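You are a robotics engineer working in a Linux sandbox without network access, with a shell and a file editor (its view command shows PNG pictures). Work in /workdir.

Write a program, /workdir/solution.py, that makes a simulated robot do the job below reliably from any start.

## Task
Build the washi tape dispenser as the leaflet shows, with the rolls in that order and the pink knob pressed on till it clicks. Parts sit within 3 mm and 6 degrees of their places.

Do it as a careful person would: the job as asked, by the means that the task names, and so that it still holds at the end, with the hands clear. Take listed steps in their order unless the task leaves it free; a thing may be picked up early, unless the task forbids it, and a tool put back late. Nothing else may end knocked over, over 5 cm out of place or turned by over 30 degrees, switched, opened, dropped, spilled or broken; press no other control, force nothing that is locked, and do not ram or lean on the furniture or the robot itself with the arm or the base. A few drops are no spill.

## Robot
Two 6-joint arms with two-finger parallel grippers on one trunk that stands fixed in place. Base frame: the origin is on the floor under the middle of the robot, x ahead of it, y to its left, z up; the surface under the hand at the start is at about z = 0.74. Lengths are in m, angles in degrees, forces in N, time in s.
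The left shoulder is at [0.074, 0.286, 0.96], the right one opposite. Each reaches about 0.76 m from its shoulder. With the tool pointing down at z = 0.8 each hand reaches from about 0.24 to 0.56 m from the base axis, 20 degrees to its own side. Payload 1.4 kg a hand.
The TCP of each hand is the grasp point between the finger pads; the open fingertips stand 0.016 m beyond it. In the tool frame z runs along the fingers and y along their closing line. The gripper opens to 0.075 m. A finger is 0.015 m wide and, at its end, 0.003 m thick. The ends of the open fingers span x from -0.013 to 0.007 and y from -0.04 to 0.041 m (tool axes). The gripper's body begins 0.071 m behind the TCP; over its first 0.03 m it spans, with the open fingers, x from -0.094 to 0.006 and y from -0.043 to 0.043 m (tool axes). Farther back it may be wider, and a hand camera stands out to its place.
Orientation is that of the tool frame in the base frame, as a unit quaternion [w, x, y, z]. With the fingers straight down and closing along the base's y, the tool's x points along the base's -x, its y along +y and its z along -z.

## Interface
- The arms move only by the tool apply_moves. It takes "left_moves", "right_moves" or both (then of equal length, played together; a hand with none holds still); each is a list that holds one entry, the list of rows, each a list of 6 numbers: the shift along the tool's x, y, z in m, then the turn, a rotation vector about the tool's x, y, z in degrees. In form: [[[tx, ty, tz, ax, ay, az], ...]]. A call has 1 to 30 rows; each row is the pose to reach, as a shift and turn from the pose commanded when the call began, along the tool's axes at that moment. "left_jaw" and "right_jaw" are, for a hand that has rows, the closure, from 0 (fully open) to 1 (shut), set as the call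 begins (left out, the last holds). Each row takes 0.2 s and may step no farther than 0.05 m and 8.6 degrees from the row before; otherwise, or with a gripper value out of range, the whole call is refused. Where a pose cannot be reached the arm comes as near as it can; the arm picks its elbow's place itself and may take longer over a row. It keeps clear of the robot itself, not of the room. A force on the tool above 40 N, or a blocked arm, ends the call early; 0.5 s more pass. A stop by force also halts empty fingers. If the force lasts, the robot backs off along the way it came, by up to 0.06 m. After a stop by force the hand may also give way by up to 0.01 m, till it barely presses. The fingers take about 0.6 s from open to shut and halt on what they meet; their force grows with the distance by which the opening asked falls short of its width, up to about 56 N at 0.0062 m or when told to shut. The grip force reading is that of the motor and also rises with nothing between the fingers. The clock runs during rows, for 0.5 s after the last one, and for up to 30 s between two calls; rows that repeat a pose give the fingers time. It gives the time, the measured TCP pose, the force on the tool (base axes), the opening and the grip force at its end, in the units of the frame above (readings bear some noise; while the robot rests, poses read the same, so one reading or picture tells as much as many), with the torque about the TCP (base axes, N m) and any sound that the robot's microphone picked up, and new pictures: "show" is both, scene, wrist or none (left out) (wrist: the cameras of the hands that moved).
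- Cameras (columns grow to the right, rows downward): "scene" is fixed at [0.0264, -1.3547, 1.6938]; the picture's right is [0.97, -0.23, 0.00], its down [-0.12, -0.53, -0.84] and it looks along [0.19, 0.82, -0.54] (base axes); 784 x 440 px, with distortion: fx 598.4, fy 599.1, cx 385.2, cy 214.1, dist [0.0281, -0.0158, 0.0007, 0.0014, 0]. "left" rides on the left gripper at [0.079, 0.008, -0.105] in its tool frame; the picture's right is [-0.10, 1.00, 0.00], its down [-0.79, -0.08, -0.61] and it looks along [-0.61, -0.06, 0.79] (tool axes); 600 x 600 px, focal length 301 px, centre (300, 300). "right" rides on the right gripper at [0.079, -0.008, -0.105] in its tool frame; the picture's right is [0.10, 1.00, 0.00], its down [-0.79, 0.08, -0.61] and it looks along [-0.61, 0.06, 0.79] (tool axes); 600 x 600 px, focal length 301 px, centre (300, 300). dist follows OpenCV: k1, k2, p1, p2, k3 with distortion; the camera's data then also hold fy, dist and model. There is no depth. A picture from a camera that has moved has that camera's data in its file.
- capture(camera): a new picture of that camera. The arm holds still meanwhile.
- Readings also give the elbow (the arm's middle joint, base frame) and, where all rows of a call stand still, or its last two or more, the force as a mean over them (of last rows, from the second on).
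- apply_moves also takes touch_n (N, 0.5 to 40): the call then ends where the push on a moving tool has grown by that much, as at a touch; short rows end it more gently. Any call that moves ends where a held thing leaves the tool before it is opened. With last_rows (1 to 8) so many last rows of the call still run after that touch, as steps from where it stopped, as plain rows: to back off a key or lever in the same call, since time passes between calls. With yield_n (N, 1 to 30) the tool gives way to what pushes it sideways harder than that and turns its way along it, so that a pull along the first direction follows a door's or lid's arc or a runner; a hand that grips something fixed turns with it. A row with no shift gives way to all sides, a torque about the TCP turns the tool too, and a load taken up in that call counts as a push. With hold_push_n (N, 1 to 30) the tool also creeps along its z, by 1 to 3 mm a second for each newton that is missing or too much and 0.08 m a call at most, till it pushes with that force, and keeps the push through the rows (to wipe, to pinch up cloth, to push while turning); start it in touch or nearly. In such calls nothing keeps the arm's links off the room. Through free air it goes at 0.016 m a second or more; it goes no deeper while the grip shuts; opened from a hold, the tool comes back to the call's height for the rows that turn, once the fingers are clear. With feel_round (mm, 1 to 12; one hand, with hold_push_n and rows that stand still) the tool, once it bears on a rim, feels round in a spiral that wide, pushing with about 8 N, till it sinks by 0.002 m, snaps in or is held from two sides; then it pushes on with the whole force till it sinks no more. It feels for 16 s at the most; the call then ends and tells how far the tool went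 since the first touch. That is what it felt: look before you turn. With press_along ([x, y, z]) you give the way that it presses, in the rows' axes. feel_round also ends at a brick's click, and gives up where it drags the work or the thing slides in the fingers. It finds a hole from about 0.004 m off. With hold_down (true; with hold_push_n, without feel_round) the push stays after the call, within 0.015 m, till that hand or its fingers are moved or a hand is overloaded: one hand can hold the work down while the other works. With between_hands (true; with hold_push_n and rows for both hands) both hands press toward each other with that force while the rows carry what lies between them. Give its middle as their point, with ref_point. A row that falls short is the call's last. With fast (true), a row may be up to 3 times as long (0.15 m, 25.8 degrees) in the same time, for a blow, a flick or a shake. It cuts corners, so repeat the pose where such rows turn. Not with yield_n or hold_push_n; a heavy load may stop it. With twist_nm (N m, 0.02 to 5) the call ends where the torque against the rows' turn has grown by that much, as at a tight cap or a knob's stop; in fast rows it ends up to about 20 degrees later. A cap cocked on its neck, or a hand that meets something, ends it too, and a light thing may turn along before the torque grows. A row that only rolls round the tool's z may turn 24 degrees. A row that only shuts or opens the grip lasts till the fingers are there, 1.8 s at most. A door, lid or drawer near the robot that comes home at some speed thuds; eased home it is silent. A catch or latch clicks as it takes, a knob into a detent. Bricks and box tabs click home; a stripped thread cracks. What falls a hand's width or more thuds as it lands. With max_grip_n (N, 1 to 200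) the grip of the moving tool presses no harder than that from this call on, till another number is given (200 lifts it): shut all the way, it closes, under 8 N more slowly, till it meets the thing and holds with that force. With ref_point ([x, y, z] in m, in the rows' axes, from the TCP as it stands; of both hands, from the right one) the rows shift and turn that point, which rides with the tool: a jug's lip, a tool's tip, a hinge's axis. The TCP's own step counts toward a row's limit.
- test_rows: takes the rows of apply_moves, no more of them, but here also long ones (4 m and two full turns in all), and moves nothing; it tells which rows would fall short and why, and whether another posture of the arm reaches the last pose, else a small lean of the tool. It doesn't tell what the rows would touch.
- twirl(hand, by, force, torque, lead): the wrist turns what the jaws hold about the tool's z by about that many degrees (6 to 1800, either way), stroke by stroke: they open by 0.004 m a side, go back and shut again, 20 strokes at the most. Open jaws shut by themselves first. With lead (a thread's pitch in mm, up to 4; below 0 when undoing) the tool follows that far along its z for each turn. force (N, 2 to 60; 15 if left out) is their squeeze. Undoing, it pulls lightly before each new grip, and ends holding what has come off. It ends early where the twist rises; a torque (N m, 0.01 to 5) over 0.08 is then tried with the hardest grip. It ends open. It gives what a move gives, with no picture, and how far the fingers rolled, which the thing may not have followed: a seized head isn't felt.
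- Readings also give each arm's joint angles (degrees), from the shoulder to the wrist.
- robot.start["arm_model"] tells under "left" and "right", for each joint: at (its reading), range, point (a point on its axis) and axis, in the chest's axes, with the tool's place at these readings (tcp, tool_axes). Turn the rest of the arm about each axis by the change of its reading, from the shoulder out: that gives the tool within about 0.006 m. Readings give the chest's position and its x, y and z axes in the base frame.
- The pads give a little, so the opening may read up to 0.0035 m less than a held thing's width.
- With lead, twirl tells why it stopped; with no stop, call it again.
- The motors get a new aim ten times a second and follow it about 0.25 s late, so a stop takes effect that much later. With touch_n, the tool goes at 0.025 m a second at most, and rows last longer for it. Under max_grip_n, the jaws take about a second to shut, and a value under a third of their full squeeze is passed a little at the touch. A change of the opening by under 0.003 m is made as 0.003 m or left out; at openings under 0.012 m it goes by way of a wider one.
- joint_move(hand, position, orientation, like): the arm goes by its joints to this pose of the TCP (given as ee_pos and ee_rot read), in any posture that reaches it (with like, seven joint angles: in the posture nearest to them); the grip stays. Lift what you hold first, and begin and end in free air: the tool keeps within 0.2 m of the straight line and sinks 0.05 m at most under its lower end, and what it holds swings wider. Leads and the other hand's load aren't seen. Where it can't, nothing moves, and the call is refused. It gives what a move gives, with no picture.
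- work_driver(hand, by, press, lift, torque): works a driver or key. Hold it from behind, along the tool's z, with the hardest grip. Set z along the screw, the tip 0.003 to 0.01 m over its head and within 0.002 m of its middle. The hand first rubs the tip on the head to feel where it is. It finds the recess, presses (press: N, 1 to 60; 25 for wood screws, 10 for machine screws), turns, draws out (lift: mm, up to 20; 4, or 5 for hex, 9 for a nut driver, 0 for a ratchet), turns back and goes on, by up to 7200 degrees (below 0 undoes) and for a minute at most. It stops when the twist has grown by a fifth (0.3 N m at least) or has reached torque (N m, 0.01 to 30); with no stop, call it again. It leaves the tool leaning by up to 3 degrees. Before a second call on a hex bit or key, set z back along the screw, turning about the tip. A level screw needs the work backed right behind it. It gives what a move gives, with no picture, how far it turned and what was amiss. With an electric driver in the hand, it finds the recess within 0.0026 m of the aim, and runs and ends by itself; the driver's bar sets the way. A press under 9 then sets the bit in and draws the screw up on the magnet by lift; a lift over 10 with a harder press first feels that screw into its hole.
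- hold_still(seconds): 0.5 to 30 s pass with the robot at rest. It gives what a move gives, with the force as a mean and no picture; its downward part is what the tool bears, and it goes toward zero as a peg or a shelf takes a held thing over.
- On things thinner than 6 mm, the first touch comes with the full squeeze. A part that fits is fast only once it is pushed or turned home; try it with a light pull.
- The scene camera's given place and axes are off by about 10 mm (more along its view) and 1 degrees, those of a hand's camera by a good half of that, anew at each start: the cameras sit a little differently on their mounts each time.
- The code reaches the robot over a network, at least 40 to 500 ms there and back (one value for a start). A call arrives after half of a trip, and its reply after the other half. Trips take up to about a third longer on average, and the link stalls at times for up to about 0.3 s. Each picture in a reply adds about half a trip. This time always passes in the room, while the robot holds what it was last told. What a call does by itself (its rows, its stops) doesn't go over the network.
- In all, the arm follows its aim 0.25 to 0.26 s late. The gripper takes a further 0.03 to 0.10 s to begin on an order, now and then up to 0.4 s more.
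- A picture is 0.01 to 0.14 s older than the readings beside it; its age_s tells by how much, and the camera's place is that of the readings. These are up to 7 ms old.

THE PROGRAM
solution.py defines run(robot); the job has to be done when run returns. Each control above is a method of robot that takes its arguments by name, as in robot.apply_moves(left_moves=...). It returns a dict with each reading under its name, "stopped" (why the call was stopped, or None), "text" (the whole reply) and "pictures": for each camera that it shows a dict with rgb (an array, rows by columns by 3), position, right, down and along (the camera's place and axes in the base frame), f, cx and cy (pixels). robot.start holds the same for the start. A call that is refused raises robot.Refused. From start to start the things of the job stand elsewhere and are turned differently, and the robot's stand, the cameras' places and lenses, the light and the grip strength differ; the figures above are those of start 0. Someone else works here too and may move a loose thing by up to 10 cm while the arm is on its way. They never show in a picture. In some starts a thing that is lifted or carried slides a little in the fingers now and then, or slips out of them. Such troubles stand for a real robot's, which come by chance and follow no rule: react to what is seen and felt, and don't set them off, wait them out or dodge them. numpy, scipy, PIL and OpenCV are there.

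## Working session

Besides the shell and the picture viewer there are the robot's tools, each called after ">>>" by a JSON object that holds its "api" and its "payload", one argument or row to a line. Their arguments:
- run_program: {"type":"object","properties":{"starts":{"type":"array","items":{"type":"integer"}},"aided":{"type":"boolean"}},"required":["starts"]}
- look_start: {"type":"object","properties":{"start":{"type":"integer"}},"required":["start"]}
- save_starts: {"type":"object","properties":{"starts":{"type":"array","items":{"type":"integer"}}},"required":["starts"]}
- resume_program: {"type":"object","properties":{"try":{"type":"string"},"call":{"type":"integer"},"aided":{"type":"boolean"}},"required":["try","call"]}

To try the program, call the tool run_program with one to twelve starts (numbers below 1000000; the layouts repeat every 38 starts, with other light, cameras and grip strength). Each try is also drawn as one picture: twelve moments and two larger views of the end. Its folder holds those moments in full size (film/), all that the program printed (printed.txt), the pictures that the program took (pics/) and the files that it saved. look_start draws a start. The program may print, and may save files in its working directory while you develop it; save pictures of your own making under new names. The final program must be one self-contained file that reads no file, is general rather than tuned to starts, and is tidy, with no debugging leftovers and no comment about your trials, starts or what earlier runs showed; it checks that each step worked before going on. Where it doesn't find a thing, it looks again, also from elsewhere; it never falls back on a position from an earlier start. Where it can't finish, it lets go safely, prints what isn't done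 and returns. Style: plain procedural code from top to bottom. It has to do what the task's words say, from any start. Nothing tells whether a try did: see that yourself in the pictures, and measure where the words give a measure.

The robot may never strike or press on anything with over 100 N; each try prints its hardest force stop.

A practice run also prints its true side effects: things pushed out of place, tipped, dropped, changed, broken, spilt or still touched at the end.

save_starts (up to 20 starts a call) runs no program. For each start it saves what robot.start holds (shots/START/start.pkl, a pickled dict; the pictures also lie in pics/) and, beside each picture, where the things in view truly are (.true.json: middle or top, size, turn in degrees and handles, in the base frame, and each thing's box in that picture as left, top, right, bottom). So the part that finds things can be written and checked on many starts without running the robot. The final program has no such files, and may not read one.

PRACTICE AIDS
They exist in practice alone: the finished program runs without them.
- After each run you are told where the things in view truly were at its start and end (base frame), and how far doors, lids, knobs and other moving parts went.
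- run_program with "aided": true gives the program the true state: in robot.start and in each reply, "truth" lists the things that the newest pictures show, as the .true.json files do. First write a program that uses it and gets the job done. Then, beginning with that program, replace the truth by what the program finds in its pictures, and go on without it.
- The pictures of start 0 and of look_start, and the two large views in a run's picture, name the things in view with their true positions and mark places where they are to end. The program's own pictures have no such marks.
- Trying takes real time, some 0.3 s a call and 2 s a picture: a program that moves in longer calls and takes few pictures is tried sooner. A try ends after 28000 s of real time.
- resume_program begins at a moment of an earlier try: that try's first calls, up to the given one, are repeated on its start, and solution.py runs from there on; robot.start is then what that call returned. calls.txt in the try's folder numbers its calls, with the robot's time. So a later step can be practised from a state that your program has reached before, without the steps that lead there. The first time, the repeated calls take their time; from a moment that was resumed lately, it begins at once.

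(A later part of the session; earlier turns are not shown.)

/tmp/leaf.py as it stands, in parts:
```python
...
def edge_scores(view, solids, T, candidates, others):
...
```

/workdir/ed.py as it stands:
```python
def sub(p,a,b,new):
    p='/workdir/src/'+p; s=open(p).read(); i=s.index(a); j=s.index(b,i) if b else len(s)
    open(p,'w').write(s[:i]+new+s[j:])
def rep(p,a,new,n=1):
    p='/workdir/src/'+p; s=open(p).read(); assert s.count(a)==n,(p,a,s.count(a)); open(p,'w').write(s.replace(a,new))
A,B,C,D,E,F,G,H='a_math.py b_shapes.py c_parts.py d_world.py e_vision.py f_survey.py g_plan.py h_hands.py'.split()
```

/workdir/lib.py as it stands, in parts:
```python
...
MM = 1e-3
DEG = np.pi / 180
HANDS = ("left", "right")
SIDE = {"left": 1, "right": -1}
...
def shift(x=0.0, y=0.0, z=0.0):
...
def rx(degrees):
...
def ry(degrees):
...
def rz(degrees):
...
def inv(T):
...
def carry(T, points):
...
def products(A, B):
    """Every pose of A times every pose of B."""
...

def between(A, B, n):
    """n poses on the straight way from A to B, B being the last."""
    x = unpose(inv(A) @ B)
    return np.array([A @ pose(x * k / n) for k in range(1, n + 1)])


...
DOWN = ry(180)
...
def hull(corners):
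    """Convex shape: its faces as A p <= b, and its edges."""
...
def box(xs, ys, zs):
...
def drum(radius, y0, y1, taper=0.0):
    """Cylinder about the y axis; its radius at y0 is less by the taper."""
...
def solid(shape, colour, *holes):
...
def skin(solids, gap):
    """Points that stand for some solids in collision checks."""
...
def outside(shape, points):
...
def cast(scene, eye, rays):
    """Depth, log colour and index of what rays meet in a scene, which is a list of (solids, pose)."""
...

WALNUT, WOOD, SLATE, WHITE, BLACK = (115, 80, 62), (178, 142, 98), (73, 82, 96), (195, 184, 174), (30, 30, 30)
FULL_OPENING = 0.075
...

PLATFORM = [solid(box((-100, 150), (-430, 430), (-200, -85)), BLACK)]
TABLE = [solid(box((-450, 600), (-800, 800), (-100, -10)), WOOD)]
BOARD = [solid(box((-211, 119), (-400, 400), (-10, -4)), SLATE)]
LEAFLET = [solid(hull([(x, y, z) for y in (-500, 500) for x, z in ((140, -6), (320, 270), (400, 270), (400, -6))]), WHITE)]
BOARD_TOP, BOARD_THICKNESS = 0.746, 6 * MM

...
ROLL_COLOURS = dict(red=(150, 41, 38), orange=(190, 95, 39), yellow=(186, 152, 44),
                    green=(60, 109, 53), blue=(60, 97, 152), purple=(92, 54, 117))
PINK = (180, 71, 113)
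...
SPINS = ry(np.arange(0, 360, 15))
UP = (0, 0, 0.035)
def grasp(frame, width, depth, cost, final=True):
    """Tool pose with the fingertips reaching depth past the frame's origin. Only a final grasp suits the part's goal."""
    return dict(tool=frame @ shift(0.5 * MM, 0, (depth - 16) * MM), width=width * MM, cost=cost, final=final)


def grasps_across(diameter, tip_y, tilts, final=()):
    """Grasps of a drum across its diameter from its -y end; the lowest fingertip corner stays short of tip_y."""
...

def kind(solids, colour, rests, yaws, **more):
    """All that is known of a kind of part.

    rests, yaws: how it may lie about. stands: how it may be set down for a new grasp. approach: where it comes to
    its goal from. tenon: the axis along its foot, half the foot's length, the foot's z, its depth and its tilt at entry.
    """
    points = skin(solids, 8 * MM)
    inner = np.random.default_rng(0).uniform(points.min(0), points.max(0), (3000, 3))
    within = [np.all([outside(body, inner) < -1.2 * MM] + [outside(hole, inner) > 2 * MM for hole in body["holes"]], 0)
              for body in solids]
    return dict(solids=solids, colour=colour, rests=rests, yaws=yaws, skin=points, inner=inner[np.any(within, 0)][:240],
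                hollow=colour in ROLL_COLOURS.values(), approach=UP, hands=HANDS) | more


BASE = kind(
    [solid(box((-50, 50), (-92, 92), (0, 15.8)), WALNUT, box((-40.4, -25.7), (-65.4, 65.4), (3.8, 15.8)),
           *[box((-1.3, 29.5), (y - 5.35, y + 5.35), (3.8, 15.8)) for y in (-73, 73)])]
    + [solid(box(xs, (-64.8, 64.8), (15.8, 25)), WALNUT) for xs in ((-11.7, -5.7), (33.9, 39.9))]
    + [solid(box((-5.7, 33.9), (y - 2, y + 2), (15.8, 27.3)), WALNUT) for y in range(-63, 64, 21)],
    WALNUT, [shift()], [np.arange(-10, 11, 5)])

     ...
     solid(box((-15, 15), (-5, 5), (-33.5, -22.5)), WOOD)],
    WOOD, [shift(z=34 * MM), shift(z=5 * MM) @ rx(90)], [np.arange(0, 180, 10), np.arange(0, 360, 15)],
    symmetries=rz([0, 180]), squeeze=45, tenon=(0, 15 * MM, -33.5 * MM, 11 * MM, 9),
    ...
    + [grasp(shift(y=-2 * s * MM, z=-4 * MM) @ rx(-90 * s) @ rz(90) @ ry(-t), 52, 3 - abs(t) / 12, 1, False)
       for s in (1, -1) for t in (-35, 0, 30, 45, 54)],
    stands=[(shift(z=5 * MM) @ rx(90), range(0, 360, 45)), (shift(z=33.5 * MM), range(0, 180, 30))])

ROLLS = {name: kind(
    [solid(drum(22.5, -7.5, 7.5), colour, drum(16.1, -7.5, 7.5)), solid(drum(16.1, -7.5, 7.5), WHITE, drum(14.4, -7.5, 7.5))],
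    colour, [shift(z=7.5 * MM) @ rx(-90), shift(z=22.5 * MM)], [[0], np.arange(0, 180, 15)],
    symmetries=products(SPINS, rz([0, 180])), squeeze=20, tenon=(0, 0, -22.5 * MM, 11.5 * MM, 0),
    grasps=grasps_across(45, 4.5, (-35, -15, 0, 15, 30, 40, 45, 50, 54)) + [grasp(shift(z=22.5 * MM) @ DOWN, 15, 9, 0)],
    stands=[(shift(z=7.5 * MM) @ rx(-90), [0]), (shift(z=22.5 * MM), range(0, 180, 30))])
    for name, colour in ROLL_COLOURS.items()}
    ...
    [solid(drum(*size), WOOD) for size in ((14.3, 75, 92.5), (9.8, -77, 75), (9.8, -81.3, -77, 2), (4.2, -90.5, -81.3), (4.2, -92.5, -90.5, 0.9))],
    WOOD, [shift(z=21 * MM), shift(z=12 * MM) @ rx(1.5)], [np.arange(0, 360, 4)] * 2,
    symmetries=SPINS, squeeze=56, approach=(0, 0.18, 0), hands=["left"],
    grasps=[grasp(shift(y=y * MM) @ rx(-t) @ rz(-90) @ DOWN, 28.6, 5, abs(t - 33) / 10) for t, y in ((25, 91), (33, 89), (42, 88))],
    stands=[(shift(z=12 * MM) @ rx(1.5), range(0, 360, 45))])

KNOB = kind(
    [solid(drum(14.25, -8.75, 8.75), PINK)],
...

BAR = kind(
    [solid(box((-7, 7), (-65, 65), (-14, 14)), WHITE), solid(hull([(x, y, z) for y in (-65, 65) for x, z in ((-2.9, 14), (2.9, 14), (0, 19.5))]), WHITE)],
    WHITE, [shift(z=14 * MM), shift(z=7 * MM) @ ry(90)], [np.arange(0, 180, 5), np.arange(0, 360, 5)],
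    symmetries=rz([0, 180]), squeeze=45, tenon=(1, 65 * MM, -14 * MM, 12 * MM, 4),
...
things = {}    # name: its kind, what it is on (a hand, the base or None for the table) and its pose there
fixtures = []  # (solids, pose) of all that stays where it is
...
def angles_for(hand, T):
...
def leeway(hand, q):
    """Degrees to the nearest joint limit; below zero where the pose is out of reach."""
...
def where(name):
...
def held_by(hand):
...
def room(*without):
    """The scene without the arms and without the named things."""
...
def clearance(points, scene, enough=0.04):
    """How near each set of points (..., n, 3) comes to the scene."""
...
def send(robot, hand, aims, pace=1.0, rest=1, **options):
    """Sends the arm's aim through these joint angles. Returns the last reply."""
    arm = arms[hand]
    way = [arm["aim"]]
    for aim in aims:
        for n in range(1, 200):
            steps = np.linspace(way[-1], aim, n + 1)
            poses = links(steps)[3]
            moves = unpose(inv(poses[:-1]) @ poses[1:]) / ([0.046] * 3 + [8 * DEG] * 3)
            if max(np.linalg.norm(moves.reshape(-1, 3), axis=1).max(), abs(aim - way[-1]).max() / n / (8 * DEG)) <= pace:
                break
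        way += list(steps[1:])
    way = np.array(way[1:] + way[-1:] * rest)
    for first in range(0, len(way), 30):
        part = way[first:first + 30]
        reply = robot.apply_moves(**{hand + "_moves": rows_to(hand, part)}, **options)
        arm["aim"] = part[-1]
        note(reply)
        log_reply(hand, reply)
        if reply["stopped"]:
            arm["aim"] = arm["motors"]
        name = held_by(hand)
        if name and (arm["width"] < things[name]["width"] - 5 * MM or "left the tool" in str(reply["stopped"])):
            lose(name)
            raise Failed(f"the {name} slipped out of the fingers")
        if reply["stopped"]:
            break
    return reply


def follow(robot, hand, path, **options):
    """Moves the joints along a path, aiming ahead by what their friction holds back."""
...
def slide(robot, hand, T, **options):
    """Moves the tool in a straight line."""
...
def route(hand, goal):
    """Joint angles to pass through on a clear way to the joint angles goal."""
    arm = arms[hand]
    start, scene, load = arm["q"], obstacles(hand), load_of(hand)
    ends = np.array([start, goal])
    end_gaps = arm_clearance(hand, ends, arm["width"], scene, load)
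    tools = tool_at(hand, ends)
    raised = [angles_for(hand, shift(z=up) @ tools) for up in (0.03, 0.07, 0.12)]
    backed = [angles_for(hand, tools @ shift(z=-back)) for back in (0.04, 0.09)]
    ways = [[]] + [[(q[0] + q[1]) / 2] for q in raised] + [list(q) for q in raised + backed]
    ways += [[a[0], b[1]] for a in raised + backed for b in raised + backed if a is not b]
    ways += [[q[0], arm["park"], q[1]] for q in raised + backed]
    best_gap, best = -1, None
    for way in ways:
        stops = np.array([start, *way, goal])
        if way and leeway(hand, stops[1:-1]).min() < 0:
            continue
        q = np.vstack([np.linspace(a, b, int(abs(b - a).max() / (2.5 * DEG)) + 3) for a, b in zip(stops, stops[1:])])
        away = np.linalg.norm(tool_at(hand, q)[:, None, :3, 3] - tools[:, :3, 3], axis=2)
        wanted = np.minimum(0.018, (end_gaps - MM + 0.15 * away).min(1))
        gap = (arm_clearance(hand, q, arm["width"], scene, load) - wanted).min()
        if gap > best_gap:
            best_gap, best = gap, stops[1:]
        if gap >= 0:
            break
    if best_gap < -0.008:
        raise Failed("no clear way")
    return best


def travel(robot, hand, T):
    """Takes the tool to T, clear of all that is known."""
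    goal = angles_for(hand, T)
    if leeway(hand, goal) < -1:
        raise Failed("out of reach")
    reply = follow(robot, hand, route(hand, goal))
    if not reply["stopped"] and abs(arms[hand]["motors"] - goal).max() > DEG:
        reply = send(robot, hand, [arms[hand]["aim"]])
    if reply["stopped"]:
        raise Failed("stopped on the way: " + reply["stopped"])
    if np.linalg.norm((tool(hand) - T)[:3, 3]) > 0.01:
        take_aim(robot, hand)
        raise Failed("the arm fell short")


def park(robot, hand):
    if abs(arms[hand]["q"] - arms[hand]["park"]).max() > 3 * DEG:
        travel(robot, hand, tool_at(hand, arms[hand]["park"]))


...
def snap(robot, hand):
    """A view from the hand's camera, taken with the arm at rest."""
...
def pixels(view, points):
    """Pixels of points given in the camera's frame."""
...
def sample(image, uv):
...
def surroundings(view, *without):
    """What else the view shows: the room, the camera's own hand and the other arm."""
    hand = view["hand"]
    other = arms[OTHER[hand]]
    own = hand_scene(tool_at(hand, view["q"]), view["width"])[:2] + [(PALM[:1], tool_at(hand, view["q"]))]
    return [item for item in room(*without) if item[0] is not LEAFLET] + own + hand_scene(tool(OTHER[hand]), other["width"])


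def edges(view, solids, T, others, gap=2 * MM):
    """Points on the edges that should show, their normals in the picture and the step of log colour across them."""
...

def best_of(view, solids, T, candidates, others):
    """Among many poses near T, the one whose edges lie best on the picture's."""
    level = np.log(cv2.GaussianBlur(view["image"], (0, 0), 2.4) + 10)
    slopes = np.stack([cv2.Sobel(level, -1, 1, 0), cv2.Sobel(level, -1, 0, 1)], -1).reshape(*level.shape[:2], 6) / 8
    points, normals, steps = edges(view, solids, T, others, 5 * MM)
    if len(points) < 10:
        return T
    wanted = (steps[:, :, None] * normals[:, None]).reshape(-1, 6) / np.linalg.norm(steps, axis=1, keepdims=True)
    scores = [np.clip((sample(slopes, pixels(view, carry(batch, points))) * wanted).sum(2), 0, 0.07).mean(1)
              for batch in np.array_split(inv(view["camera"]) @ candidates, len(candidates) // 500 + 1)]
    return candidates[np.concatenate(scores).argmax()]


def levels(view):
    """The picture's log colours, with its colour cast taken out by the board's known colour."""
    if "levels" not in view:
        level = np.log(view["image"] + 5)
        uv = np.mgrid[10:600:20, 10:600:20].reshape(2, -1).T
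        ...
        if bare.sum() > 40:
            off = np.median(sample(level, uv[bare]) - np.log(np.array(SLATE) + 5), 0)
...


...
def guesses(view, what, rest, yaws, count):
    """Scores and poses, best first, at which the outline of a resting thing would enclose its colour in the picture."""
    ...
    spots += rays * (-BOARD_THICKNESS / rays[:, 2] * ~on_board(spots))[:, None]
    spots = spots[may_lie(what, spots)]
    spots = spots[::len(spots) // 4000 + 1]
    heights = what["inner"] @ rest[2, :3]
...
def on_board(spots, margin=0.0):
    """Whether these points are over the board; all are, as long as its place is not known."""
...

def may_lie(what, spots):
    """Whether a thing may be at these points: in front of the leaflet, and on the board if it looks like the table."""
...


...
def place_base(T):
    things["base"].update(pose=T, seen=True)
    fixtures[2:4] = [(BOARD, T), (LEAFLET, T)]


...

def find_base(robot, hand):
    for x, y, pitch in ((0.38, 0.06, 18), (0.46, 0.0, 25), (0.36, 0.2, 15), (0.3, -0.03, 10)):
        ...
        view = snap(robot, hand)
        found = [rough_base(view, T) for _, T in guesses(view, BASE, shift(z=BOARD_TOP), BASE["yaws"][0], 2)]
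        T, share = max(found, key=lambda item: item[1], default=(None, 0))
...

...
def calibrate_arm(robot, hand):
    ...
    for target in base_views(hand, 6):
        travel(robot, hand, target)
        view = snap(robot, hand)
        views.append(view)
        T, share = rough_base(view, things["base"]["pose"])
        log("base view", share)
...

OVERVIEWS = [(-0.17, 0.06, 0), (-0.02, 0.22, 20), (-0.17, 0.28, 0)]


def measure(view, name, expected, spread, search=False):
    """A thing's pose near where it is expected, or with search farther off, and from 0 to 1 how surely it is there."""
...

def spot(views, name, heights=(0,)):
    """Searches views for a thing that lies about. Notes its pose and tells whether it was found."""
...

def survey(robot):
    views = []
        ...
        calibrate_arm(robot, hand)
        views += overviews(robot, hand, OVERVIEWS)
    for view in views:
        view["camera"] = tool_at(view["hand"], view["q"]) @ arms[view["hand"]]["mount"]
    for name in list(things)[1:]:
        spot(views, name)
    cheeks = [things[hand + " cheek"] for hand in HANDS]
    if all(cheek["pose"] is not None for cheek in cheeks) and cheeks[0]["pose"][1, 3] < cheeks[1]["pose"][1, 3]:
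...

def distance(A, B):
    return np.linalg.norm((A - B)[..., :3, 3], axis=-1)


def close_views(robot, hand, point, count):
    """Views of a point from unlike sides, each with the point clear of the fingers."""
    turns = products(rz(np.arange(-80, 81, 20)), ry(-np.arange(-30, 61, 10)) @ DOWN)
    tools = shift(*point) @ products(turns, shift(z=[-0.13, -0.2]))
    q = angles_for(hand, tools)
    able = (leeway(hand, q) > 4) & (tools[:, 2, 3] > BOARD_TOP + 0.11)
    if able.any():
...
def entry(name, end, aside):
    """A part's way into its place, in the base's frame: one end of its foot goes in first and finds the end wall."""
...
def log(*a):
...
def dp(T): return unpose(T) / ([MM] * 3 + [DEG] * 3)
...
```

View /workdir/v/m.jpg

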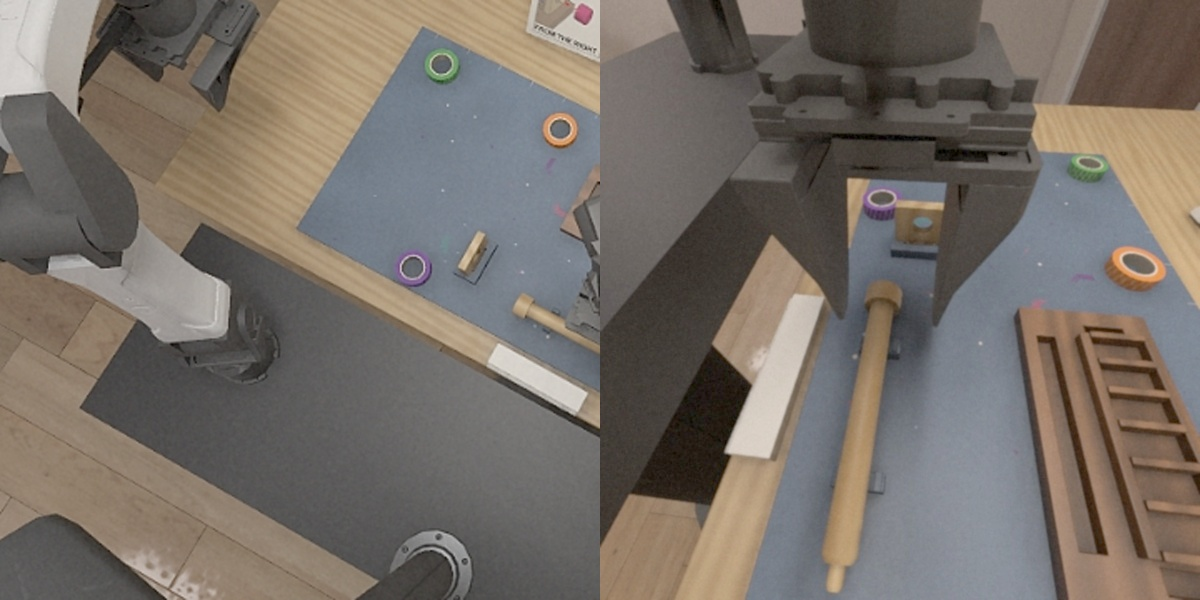

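```bash
cd /workdir && mkdir -p old/src_028 && cp src/*.py old/src_028/ && cat > /tmp/e1.py <<'EOF'
exec(open('/workdir/ed.py').read())
# ---- shapes
rep(B,"PLATFORM = [solid(box((-100, 150),","PLATFORM = [solid(box((-100, 163),")
sub(B,"LEAFLET = ","BOARD_TOP,",'''LEAFLET = [solid(hull([(x, y, z) for y in (-210, 210) for x, z in ((0, 0), (134, 265), (135, 265), (1, 0))]), PAPER)]
LEAFLET_ROOM = [solid(hull([(x, y, z) for y in (-230, 230) for x, z in ((-8, 0), (130, 275), (200, 275), (200, 0))]), PAPER)]
''')
rep(B,"WALNUT, WOOD, SLATE, WHITE, BLACK = (115, 80, 62), (178, 142, 98), (73, 82, 96), (195, 184, 174), (30, 30, 30)",
"WALNUT, WOOD, SLATE = (115, 80, 62), (178, 142, 98), (73, 82, 96)\nWHITE, PAPER, BLACK = (195, 184, 174), (230, 220, 205), (30, 30, 30)")
# ---- parts
sub(C,"def kind(","BASE = kind(",'''def spare(holds, T, cost, **changes):
    """The same grasps elsewhere on the part, for bringing it into a better position."""
    return [dict(hold, tool=T @ hold["tool"], cost=cost, final=False, **changes) for hold in holds]


def kind(solids, colour, rests, leans=(), **more):
    """All that is known of a kind of part.

    rests: the poses and yaws in which it may lie about. leans: its turns when it has fallen against something.
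    stands: how it may be set down for a new grasp. approach: where it comes to its goal from.
    tenon: the axis along its foot, half the foot's length, the foot's z, its depth and its tilt at entry.
    """
    points = skin(solids, 8 * MM)
    inner = np.random.default_rng(0).uniform(points.min(0), points.max(0), (3000, 3))
    within = [np.all([outside(body, inner) < -1.2 * MM] + [outside(hole, inner) > 2 * MM for hole in body["holes"]], 0)
              for body in solids]
    yaws = np.arange(0, 360, 30 if np.ptp(points) < 0.08 else 6)
    leans = [(shift(z=-carry(T, points)[:, 2].min()) @ T, yaws) for T in leans]
    return dict(solids=solids, colour=colour, rests=rests, leans=leans, skin=points, inner=inner[np.any(within, 0)][:240],
                hollow=colour in ROLL_COLOURS.values(), approach=UP, hands=HANDS) | more


''')
rep(C,"WALNUT, [shift()], [np.arange(-10, 11, 5)])","WALNUT, [])")
rep(C,"WOOD, [shift(z=34 * MM), shift(z=5 * MM) @ rx(90)], [np.arange(0, 180, 10), np.arange(0, 360, 15)],",
"WOOD, [(shift(z=34 * MM), range(0, 180, 10)), (shift(z=5 * MM) @ rx(90), range(0, 360, 15))],\n    leans=[*rx([30, 65, 115, 150, 180]), *ry([-25, 25]) @ rx(90), ry(90)],")
rep(C,"""       for s in (1, -1) for t in (-35, 0, 30, 45, 54)],
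    stands=[(shift(z=5 * MM) @ rx(90)""","""       for s in (1, -1) for t in (-35, 0, 30, 45, 54)]
    + [grasp(ry(t) @ shift(z=18 * MM) @ DOWN, 10, 5, 2, False) for t in (-135, -90, -45, 45, 90, 135, 180)],
    stands=[(shift(z=5 * MM) @ rx(90)""")
rep(C,"colour, [shift(z=7.5 * MM) @ rx(-90), shift(z=22.5 * MM)], [[0], np.arange(0, 180, 15)],",
"colour, [(shift(z=7.5 * MM) @ rx(-90), [0]), (shift(z=22.5 * MM), range(0, 180, 15))], leans=rx([-70, -45, -20]),")
rep(C,"[grasp(shift(z=22.5 * MM) @ DOWN, 15, 9, 0)],","[grasp(shift(z=22.5 * MM) @ DOWN, 15, 9, 0)]\n    + spare(grasps_across(45, 3, (-30, 0, 25, 40)), shift(z=18.5 * MM), 3, width=11 * MM),")
rep(C,"WOOD, [shift(z=21 * MM), shift(z=12 * MM) @ rx(1.5)], [np.arange(0, 360, 4)] * 2,",
"WOOD, [(shift(z=21 * MM), range(0, 360, 4)), (shift(z=12 * MM) @ rx(1.5), range(0, 360, 4))], leans=rx([-22, -10, 10, 22]),")
rep(C,"for t, y in ((25, 91), (33, 89), (42, 88))],","for t, y in ((25, 91), (33, 89), (42, 88))]\n    + [grasp(shift(y=y * MM) @ rx(-t) @ rz(-90) @ DOWN, 19.6, 5, 2, False) for y in (-45, 0, 45) for t in (-25, 0, 35)],")
sub(C,"KNOB = kind(","BAR = kind(",'''KNOB_GRASPS = grasps_across(28.5, 5, (-35, -15, 0, 15, 30, 40, 45, 50, 54), (40, 45, 50, 54))
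KNOB = kind(
    [solid(drum(14.25, -8.75, 8.75), PINK)],
    PINK, [(shift(z=8.75 * MM) @ rx(-90), [0]), (shift(z=14.25 * MM), range(0, 180, 15))], leans=rx([-65, -30]),
    symmetries=SPINS, squeeze=56, approach=(0, -0.03, 0), hands=["right"],
    grasps=KNOB_GRASPS + spare(KNOB_GRASPS[::2], rz(180), 0.5) + [grasp(DOWN, 28.5, 6, 0.5, False)],
    stands=[(shift(z=8.75 * MM) @ rx(-90), [0]), (shift(z=14.25 * MM), range(0, 360, 30))])

''')
rep(C,"WHITE, [shift(z=14 * MM), shift(z=7 * MM) @ ry(90)], [np.arange(0, 180, 5), np.arange(0, 360, 5)],",
"WHITE, [(shift(z=14 * MM), range(0, 180, 5)), (shift(z=7 * MM) @ ry(90), range(0, 360, 5))],\n    leans=[ry(50), ry(130), rx(13), *rx([-13, 13]) @ ry(90)],")
rep(C,"""    return dict(tool=frame @ shift(0.5 * MM, 0, (depth - 16) * MM), width=width * MM, cost=cost, final=final)""",
"""    return dict(tool=frame @ shift(0.5 * MM, 0, (depth - 16) * MM), width=width * MM, cost=cost, final=final)""")
# ---- moving
rep(D,"""    way = [arm["aim"]]
    for aim in aims:""","""    pace = min(pace, 0.4) if held_by(hand) else pace
    stride, swing = 0.046 * pace, 8 * DEG * min(1, 2 * pace)
    way = [arm["aim"]]
    for aim in aims:""")
rep(D,"""/ ([0.046] * 3 + [8 * DEG] * 3)
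            if max(np.linalg.norm(moves.reshape(-1, 3), axis=1).max(), abs(aim - way[-1]).max() / n / (8 * DEG)) <= pace:""",
"""/ ([stride] * 3 + [swing] * 3)
            if max(np.linalg.norm(moves.reshape(-1, 3), axis=1).max(), abs(aim - way[-1]).max() / n / swing) <= 1:""")
rep(D,"""    ways += [[q[0], arm["park"], q[1]] for q in raised + backed]
""","""    for tuck in (0.2, 0.5, 1):
        ways += [[q[0], *q + tuck * (arm["park"] - q) * [0, 1, 1, 1, 0, 0], q[1]] for q in [ends] + raised + backed]
""")
rep(D,"reply = follow(robot, hand, route(hand, goal))","reply = follow(robot, hand, np.repeat(route(hand, goal), 2, axis=0), rest=0)")
rep(D,"def park(robot, hand):",'''def come_down(robot, hand, T):
    """Takes the tool to T, the last part of the way straight down."""
    above = shift(z=[0.03, 0.02, 0.01, 0]) @ T
    travel(robot, hand, above[np.argmax(leeway(hand, angles_for(hand, above)) > 0)])
    slide(robot, hand, T)


def park(robot, hand):''')
# ---- seeing
rep(E,"if item[0] is not LEAFLET]","if item[0] is not LEAFLET_ROOM]")
sub(E,"def best_of(","def levels(",'''def edge_scores(view, solids, T, candidates, others):
    """For many poses near T, how well the model's edges lie on the picture's."""
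    level = np.log(cv2.GaussianBlur(view["image"], (0, 0), 2.4) + 10)
    slopes = np.stack([cv2.Sobel(level, -1, 1, 0), cv2.Sobel(level, -1, 0, 1)], -1).reshape(*level.shape[:2], 6) / 8
    points, normals, steps = edges(view, solids, T, others, 5 * MM)
    wanted = (steps[:, :, None] * normals[:, None]).reshape(-1, 6) / np.linalg.norm(steps, axis=1, keepdims=True)
    return np.concatenate([np.clip((sample(slopes, pixels(view, carry(batch, points))) * wanted).sum(2), 0, 0.07).sum(1)
                           for batch in np.array_split(inv(view["camera"]) @ candidates, len(candidates) // 500 + 1)])


def best_of(view, solids, T, candidates, others):
    scores = edge_scores(view, solids, T, candidates, others)
    return candidates[scores.argmax()] if scores.any() else T


''')
rep(E,"    spots = spots[may_lie(what, spots)]\n","    spots = spots[may_lie(what, spots, eye)]\n")
sub(E,"def may_lie(",None,'''def may_lie(what, spots, eye):
    """Whether a thing may be seen at these points: not behind the leaflet, and on the board if it looks like the table."""
    x, y = spots[:, 0], spots[:, 1]
    if what is BASE:
        return (x > 0.3) & (x < 0.72) & (abs(y) < 0.35)
    if what["colour"] == WOOD:
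        return on_board(spots, 5 * MM)
    far = np.linalg.norm(spots - eye, axis=1)
    hidden = cast([item for item in fixtures if item[0] is LEAFLET_ROOM], eye, (spots - eye) / far[:, None])[0] < far
    return (x > 0.15) & (x < 0.85) & (abs(y) < 0.7) & ~hidden


def hole_in_sight(view, T):
    """Whether the knob's face toward the camera shows the hole; None if the camera sees it too flat to tell."""
    X = inv(view["camera"]) @ T
    eye, t = inv(X)[:3, 3], np.arange(24) * 15 * DEG
    if abs(eye[1]) < 0.25 * np.linalg.norm(eye):
        return None
    rings = [np.c_[r * np.cos(t), np.full(24, 8.75 * np.sign(eye[1])), r * np.sin(t)] * MM for r in (1.5, 8)]
    middle, around = [np.median(sample(view["image"], pixels(view, carry(X, ring))).sum(1)) for ring in rings]
    return middle < 0.78 * around
''')
# ---- survey
rep(F,"    fixtures[2:4] = [(BOARD, T), (LEAFLET, T)]\n","    fixtures[2:] = [(BOARD, T)] + [(LEAFLET_ROOM, T @ shift(0.145, y, -BOARD_THICKNESS)) for y in (-0.2, 0.2)]\n")
rep(F,"""BASE["yaws"][0], 2)""","range(-10, 11, 5), 2)")
rep(F,"""        travel(robot, hand, target)
        view = snap(robot, hand)
        views.append(view)
        T, share""","""        view = look_from(robot, hand, target)
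        if view is None:
            continue
        views.append(view)
        T, share""")
rep(F,"def find_base(robot, hand):",'''def look_from(robot, hand, T):
    """The view from a tool pose, or None if the arm does not get there."""
    try:
        travel(robot, hand, T)
    except Failed:
        return None
    return snap(robot, hand)


def find_base(robot, hand):''')
sub(F,"def spot(views","def survey(",'''def sightings(views, name, rests, heights=(0,)):
    """Where the views seem to show a loose part: pairs of sureness and pose, the surest first."""
    what, found = things[name]["kind"], []
    scene = room(name)
    taken = [item for item in scene if any(item[0] is thing["kind"]["solids"] for thing in things.values())]
    for height in heights:
        for rest, yaws in rests:
            likely = [(score - 0.5 * distance(T, view["camera"]), view, T) for view in views
                      for score, T in guesses(view, what, shift(z=BOARD_TOP + height) @ rest, yaws, 4 if what["colour"] == WOOD else 2)
                      if clearance(carry(T, what["inner"]), taken).min() > -6 * MM
                      and clearance(carry(T, what["skin"]), scene).min() < 0.022]
            for _, view, T in sorted(likely, key=lambda item: -item[0])[:5]:
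                T, sureness = measure(view, name, T, (10, 10, 1, 1, 1, 10))
                if 0.2 < sureness < 0.85:
                    tilted, tilted_sureness = measure(view, name, T, (10, 10, 8, 12, 12, 12))
                    if tilted_sureness > sureness + 0.08:
                        T, sureness = tilted, tilted_sureness - 0.08
                found.append((sureness, T))
                if sureness > 0.85 and len(heights) == 1:
                    return found[-1:]
    log("sightings", name, [(round(s, 2), (T[:3, 3] / MM).round()) for s, T in sorted(found, key=lambda item: -item[0])[:4]])
    return sorted([item for item in found if item[0] > 0.35], key=lambda item: -item[0])


def overviews(robot, hand):
    """Views of this hand's side of the table."""
    x, y, _ = fixtures[2][1][:3, 3]
    views = [look_from(robot, hand, shift(min(x + ahead, 0.56), y + aside * SIDE[hand], 0.96) @ ry(-pitch) @ DOWN)
             for ahead, aside, pitch in ((-0.17, 0.06, 0), (-0.02, 0.22, 20), (-0.17, 0.28, 0))]
    return [view for view in views if view is not None]


def place_leaflet(views):
    base = where("base")
    places = shift(*np.meshgrid(np.arange(0.13, 0.23, 0.005), np.arange(-0.2, 0.2, 0.01)), -BOARD_THICKNESS)
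    candidates = products(base @ places, rz(np.arange(-12, 13, 2)))
    scores = sum(edge_scores(view, LEAFLET, base @ shift(0.18, 0, -BOARD_THICKNESS), candidates, surroundings(view)[:-3]) for view in views)
    fixtures[3:] = [(LEAFLET_ROOM, candidates[np.argmax(scores)])]
    log("leaflet", dp(inv(base) @ fixtures[3][1]))


''')
rep(F,"OVERVIEWS = [(-0.17, 0.06, 0), (-0.02, 0.22, 20), (-0.17, 0.28, 0)]\n\n\n","")
rep(F,"overviews(robot, hand, OVERVIEWS)","overviews(robot, hand)")
rep(F,"""    for name in list(things)[1:]:
        spot(views, name)
""","""    place_leaflet(views)
    for name, thing in list(things.items())[1:]:
        thing["pose"] = next((T for sureness, T in sightings(views, name, thing["kind"]["rests"]) if sureness > 0.55), None)
        log("spot", name, None if thing["pose"] is None else thing["pose"][:3, 3] / MM)
""")
rep(H,'''def distance(A, B):
    return np.linalg.norm((A - B)[..., :3, 3], axis=-1)


''','')
rep(A,"def between(A, B, n):",'''def distance(A, B):
    return np.linalg.norm((A - B)[..., :3, 3], axis=-1)


def about(centre, T):
    """The motion T made about the pose centre."""
    return centre @ T @ inv(centre)


def between(A, B, n):''')
EOF
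python3 /tmp/e1.py && grep -n "LEAFLET\|yaws\"\]" src/*.py | cut -c1-140
```

```text
src/b_shapes.py:127:LEAFLET = [solid(hull([(x, y, z) for y in (-210, 210) for x, z in ((0, 0), (134, 265), (135, 265), (1, 0))]), PAPER)]
src/b_shapes.py:128:LEAFLET_ROOM = [solid(hull([(x, y, z) for y in (-230, 230) for x, z in ((-8, 0), (130, 275), (200, 275), (200, 0))]), PA
src/e_vision.py:47:    return [item for item in room(*without) if item[0] is not LEAFLET_ROOM] + own + hand_scene(tool(OTHER[hand]), other["
src/e_vision.py:230:    hidden = cast([item for item in fixtures if item[0] is LEAFLET_ROOM], eye, (spots - eye) / far[:, None])[0] < far
src/f_survey.py:25:    fixtures[2:] = [(BOARD, T)] + [(LEAFLET_ROOM, T @ shift(0.145, y, -BOARD_THICKNESS)) for y in (-0.2, 0.2)]
src/f_survey.py:196:    scores = sum(edge_scores(view, LEAFLET, base @ shift(0.18, 0, -BOARD_THICKNESS), candidates, surroundings(view)[:-3]
src/f_survey.py:197:    fixtures[3:] = [(LEAFLET_ROOM, candidates[np.argmax(scores)])]
```

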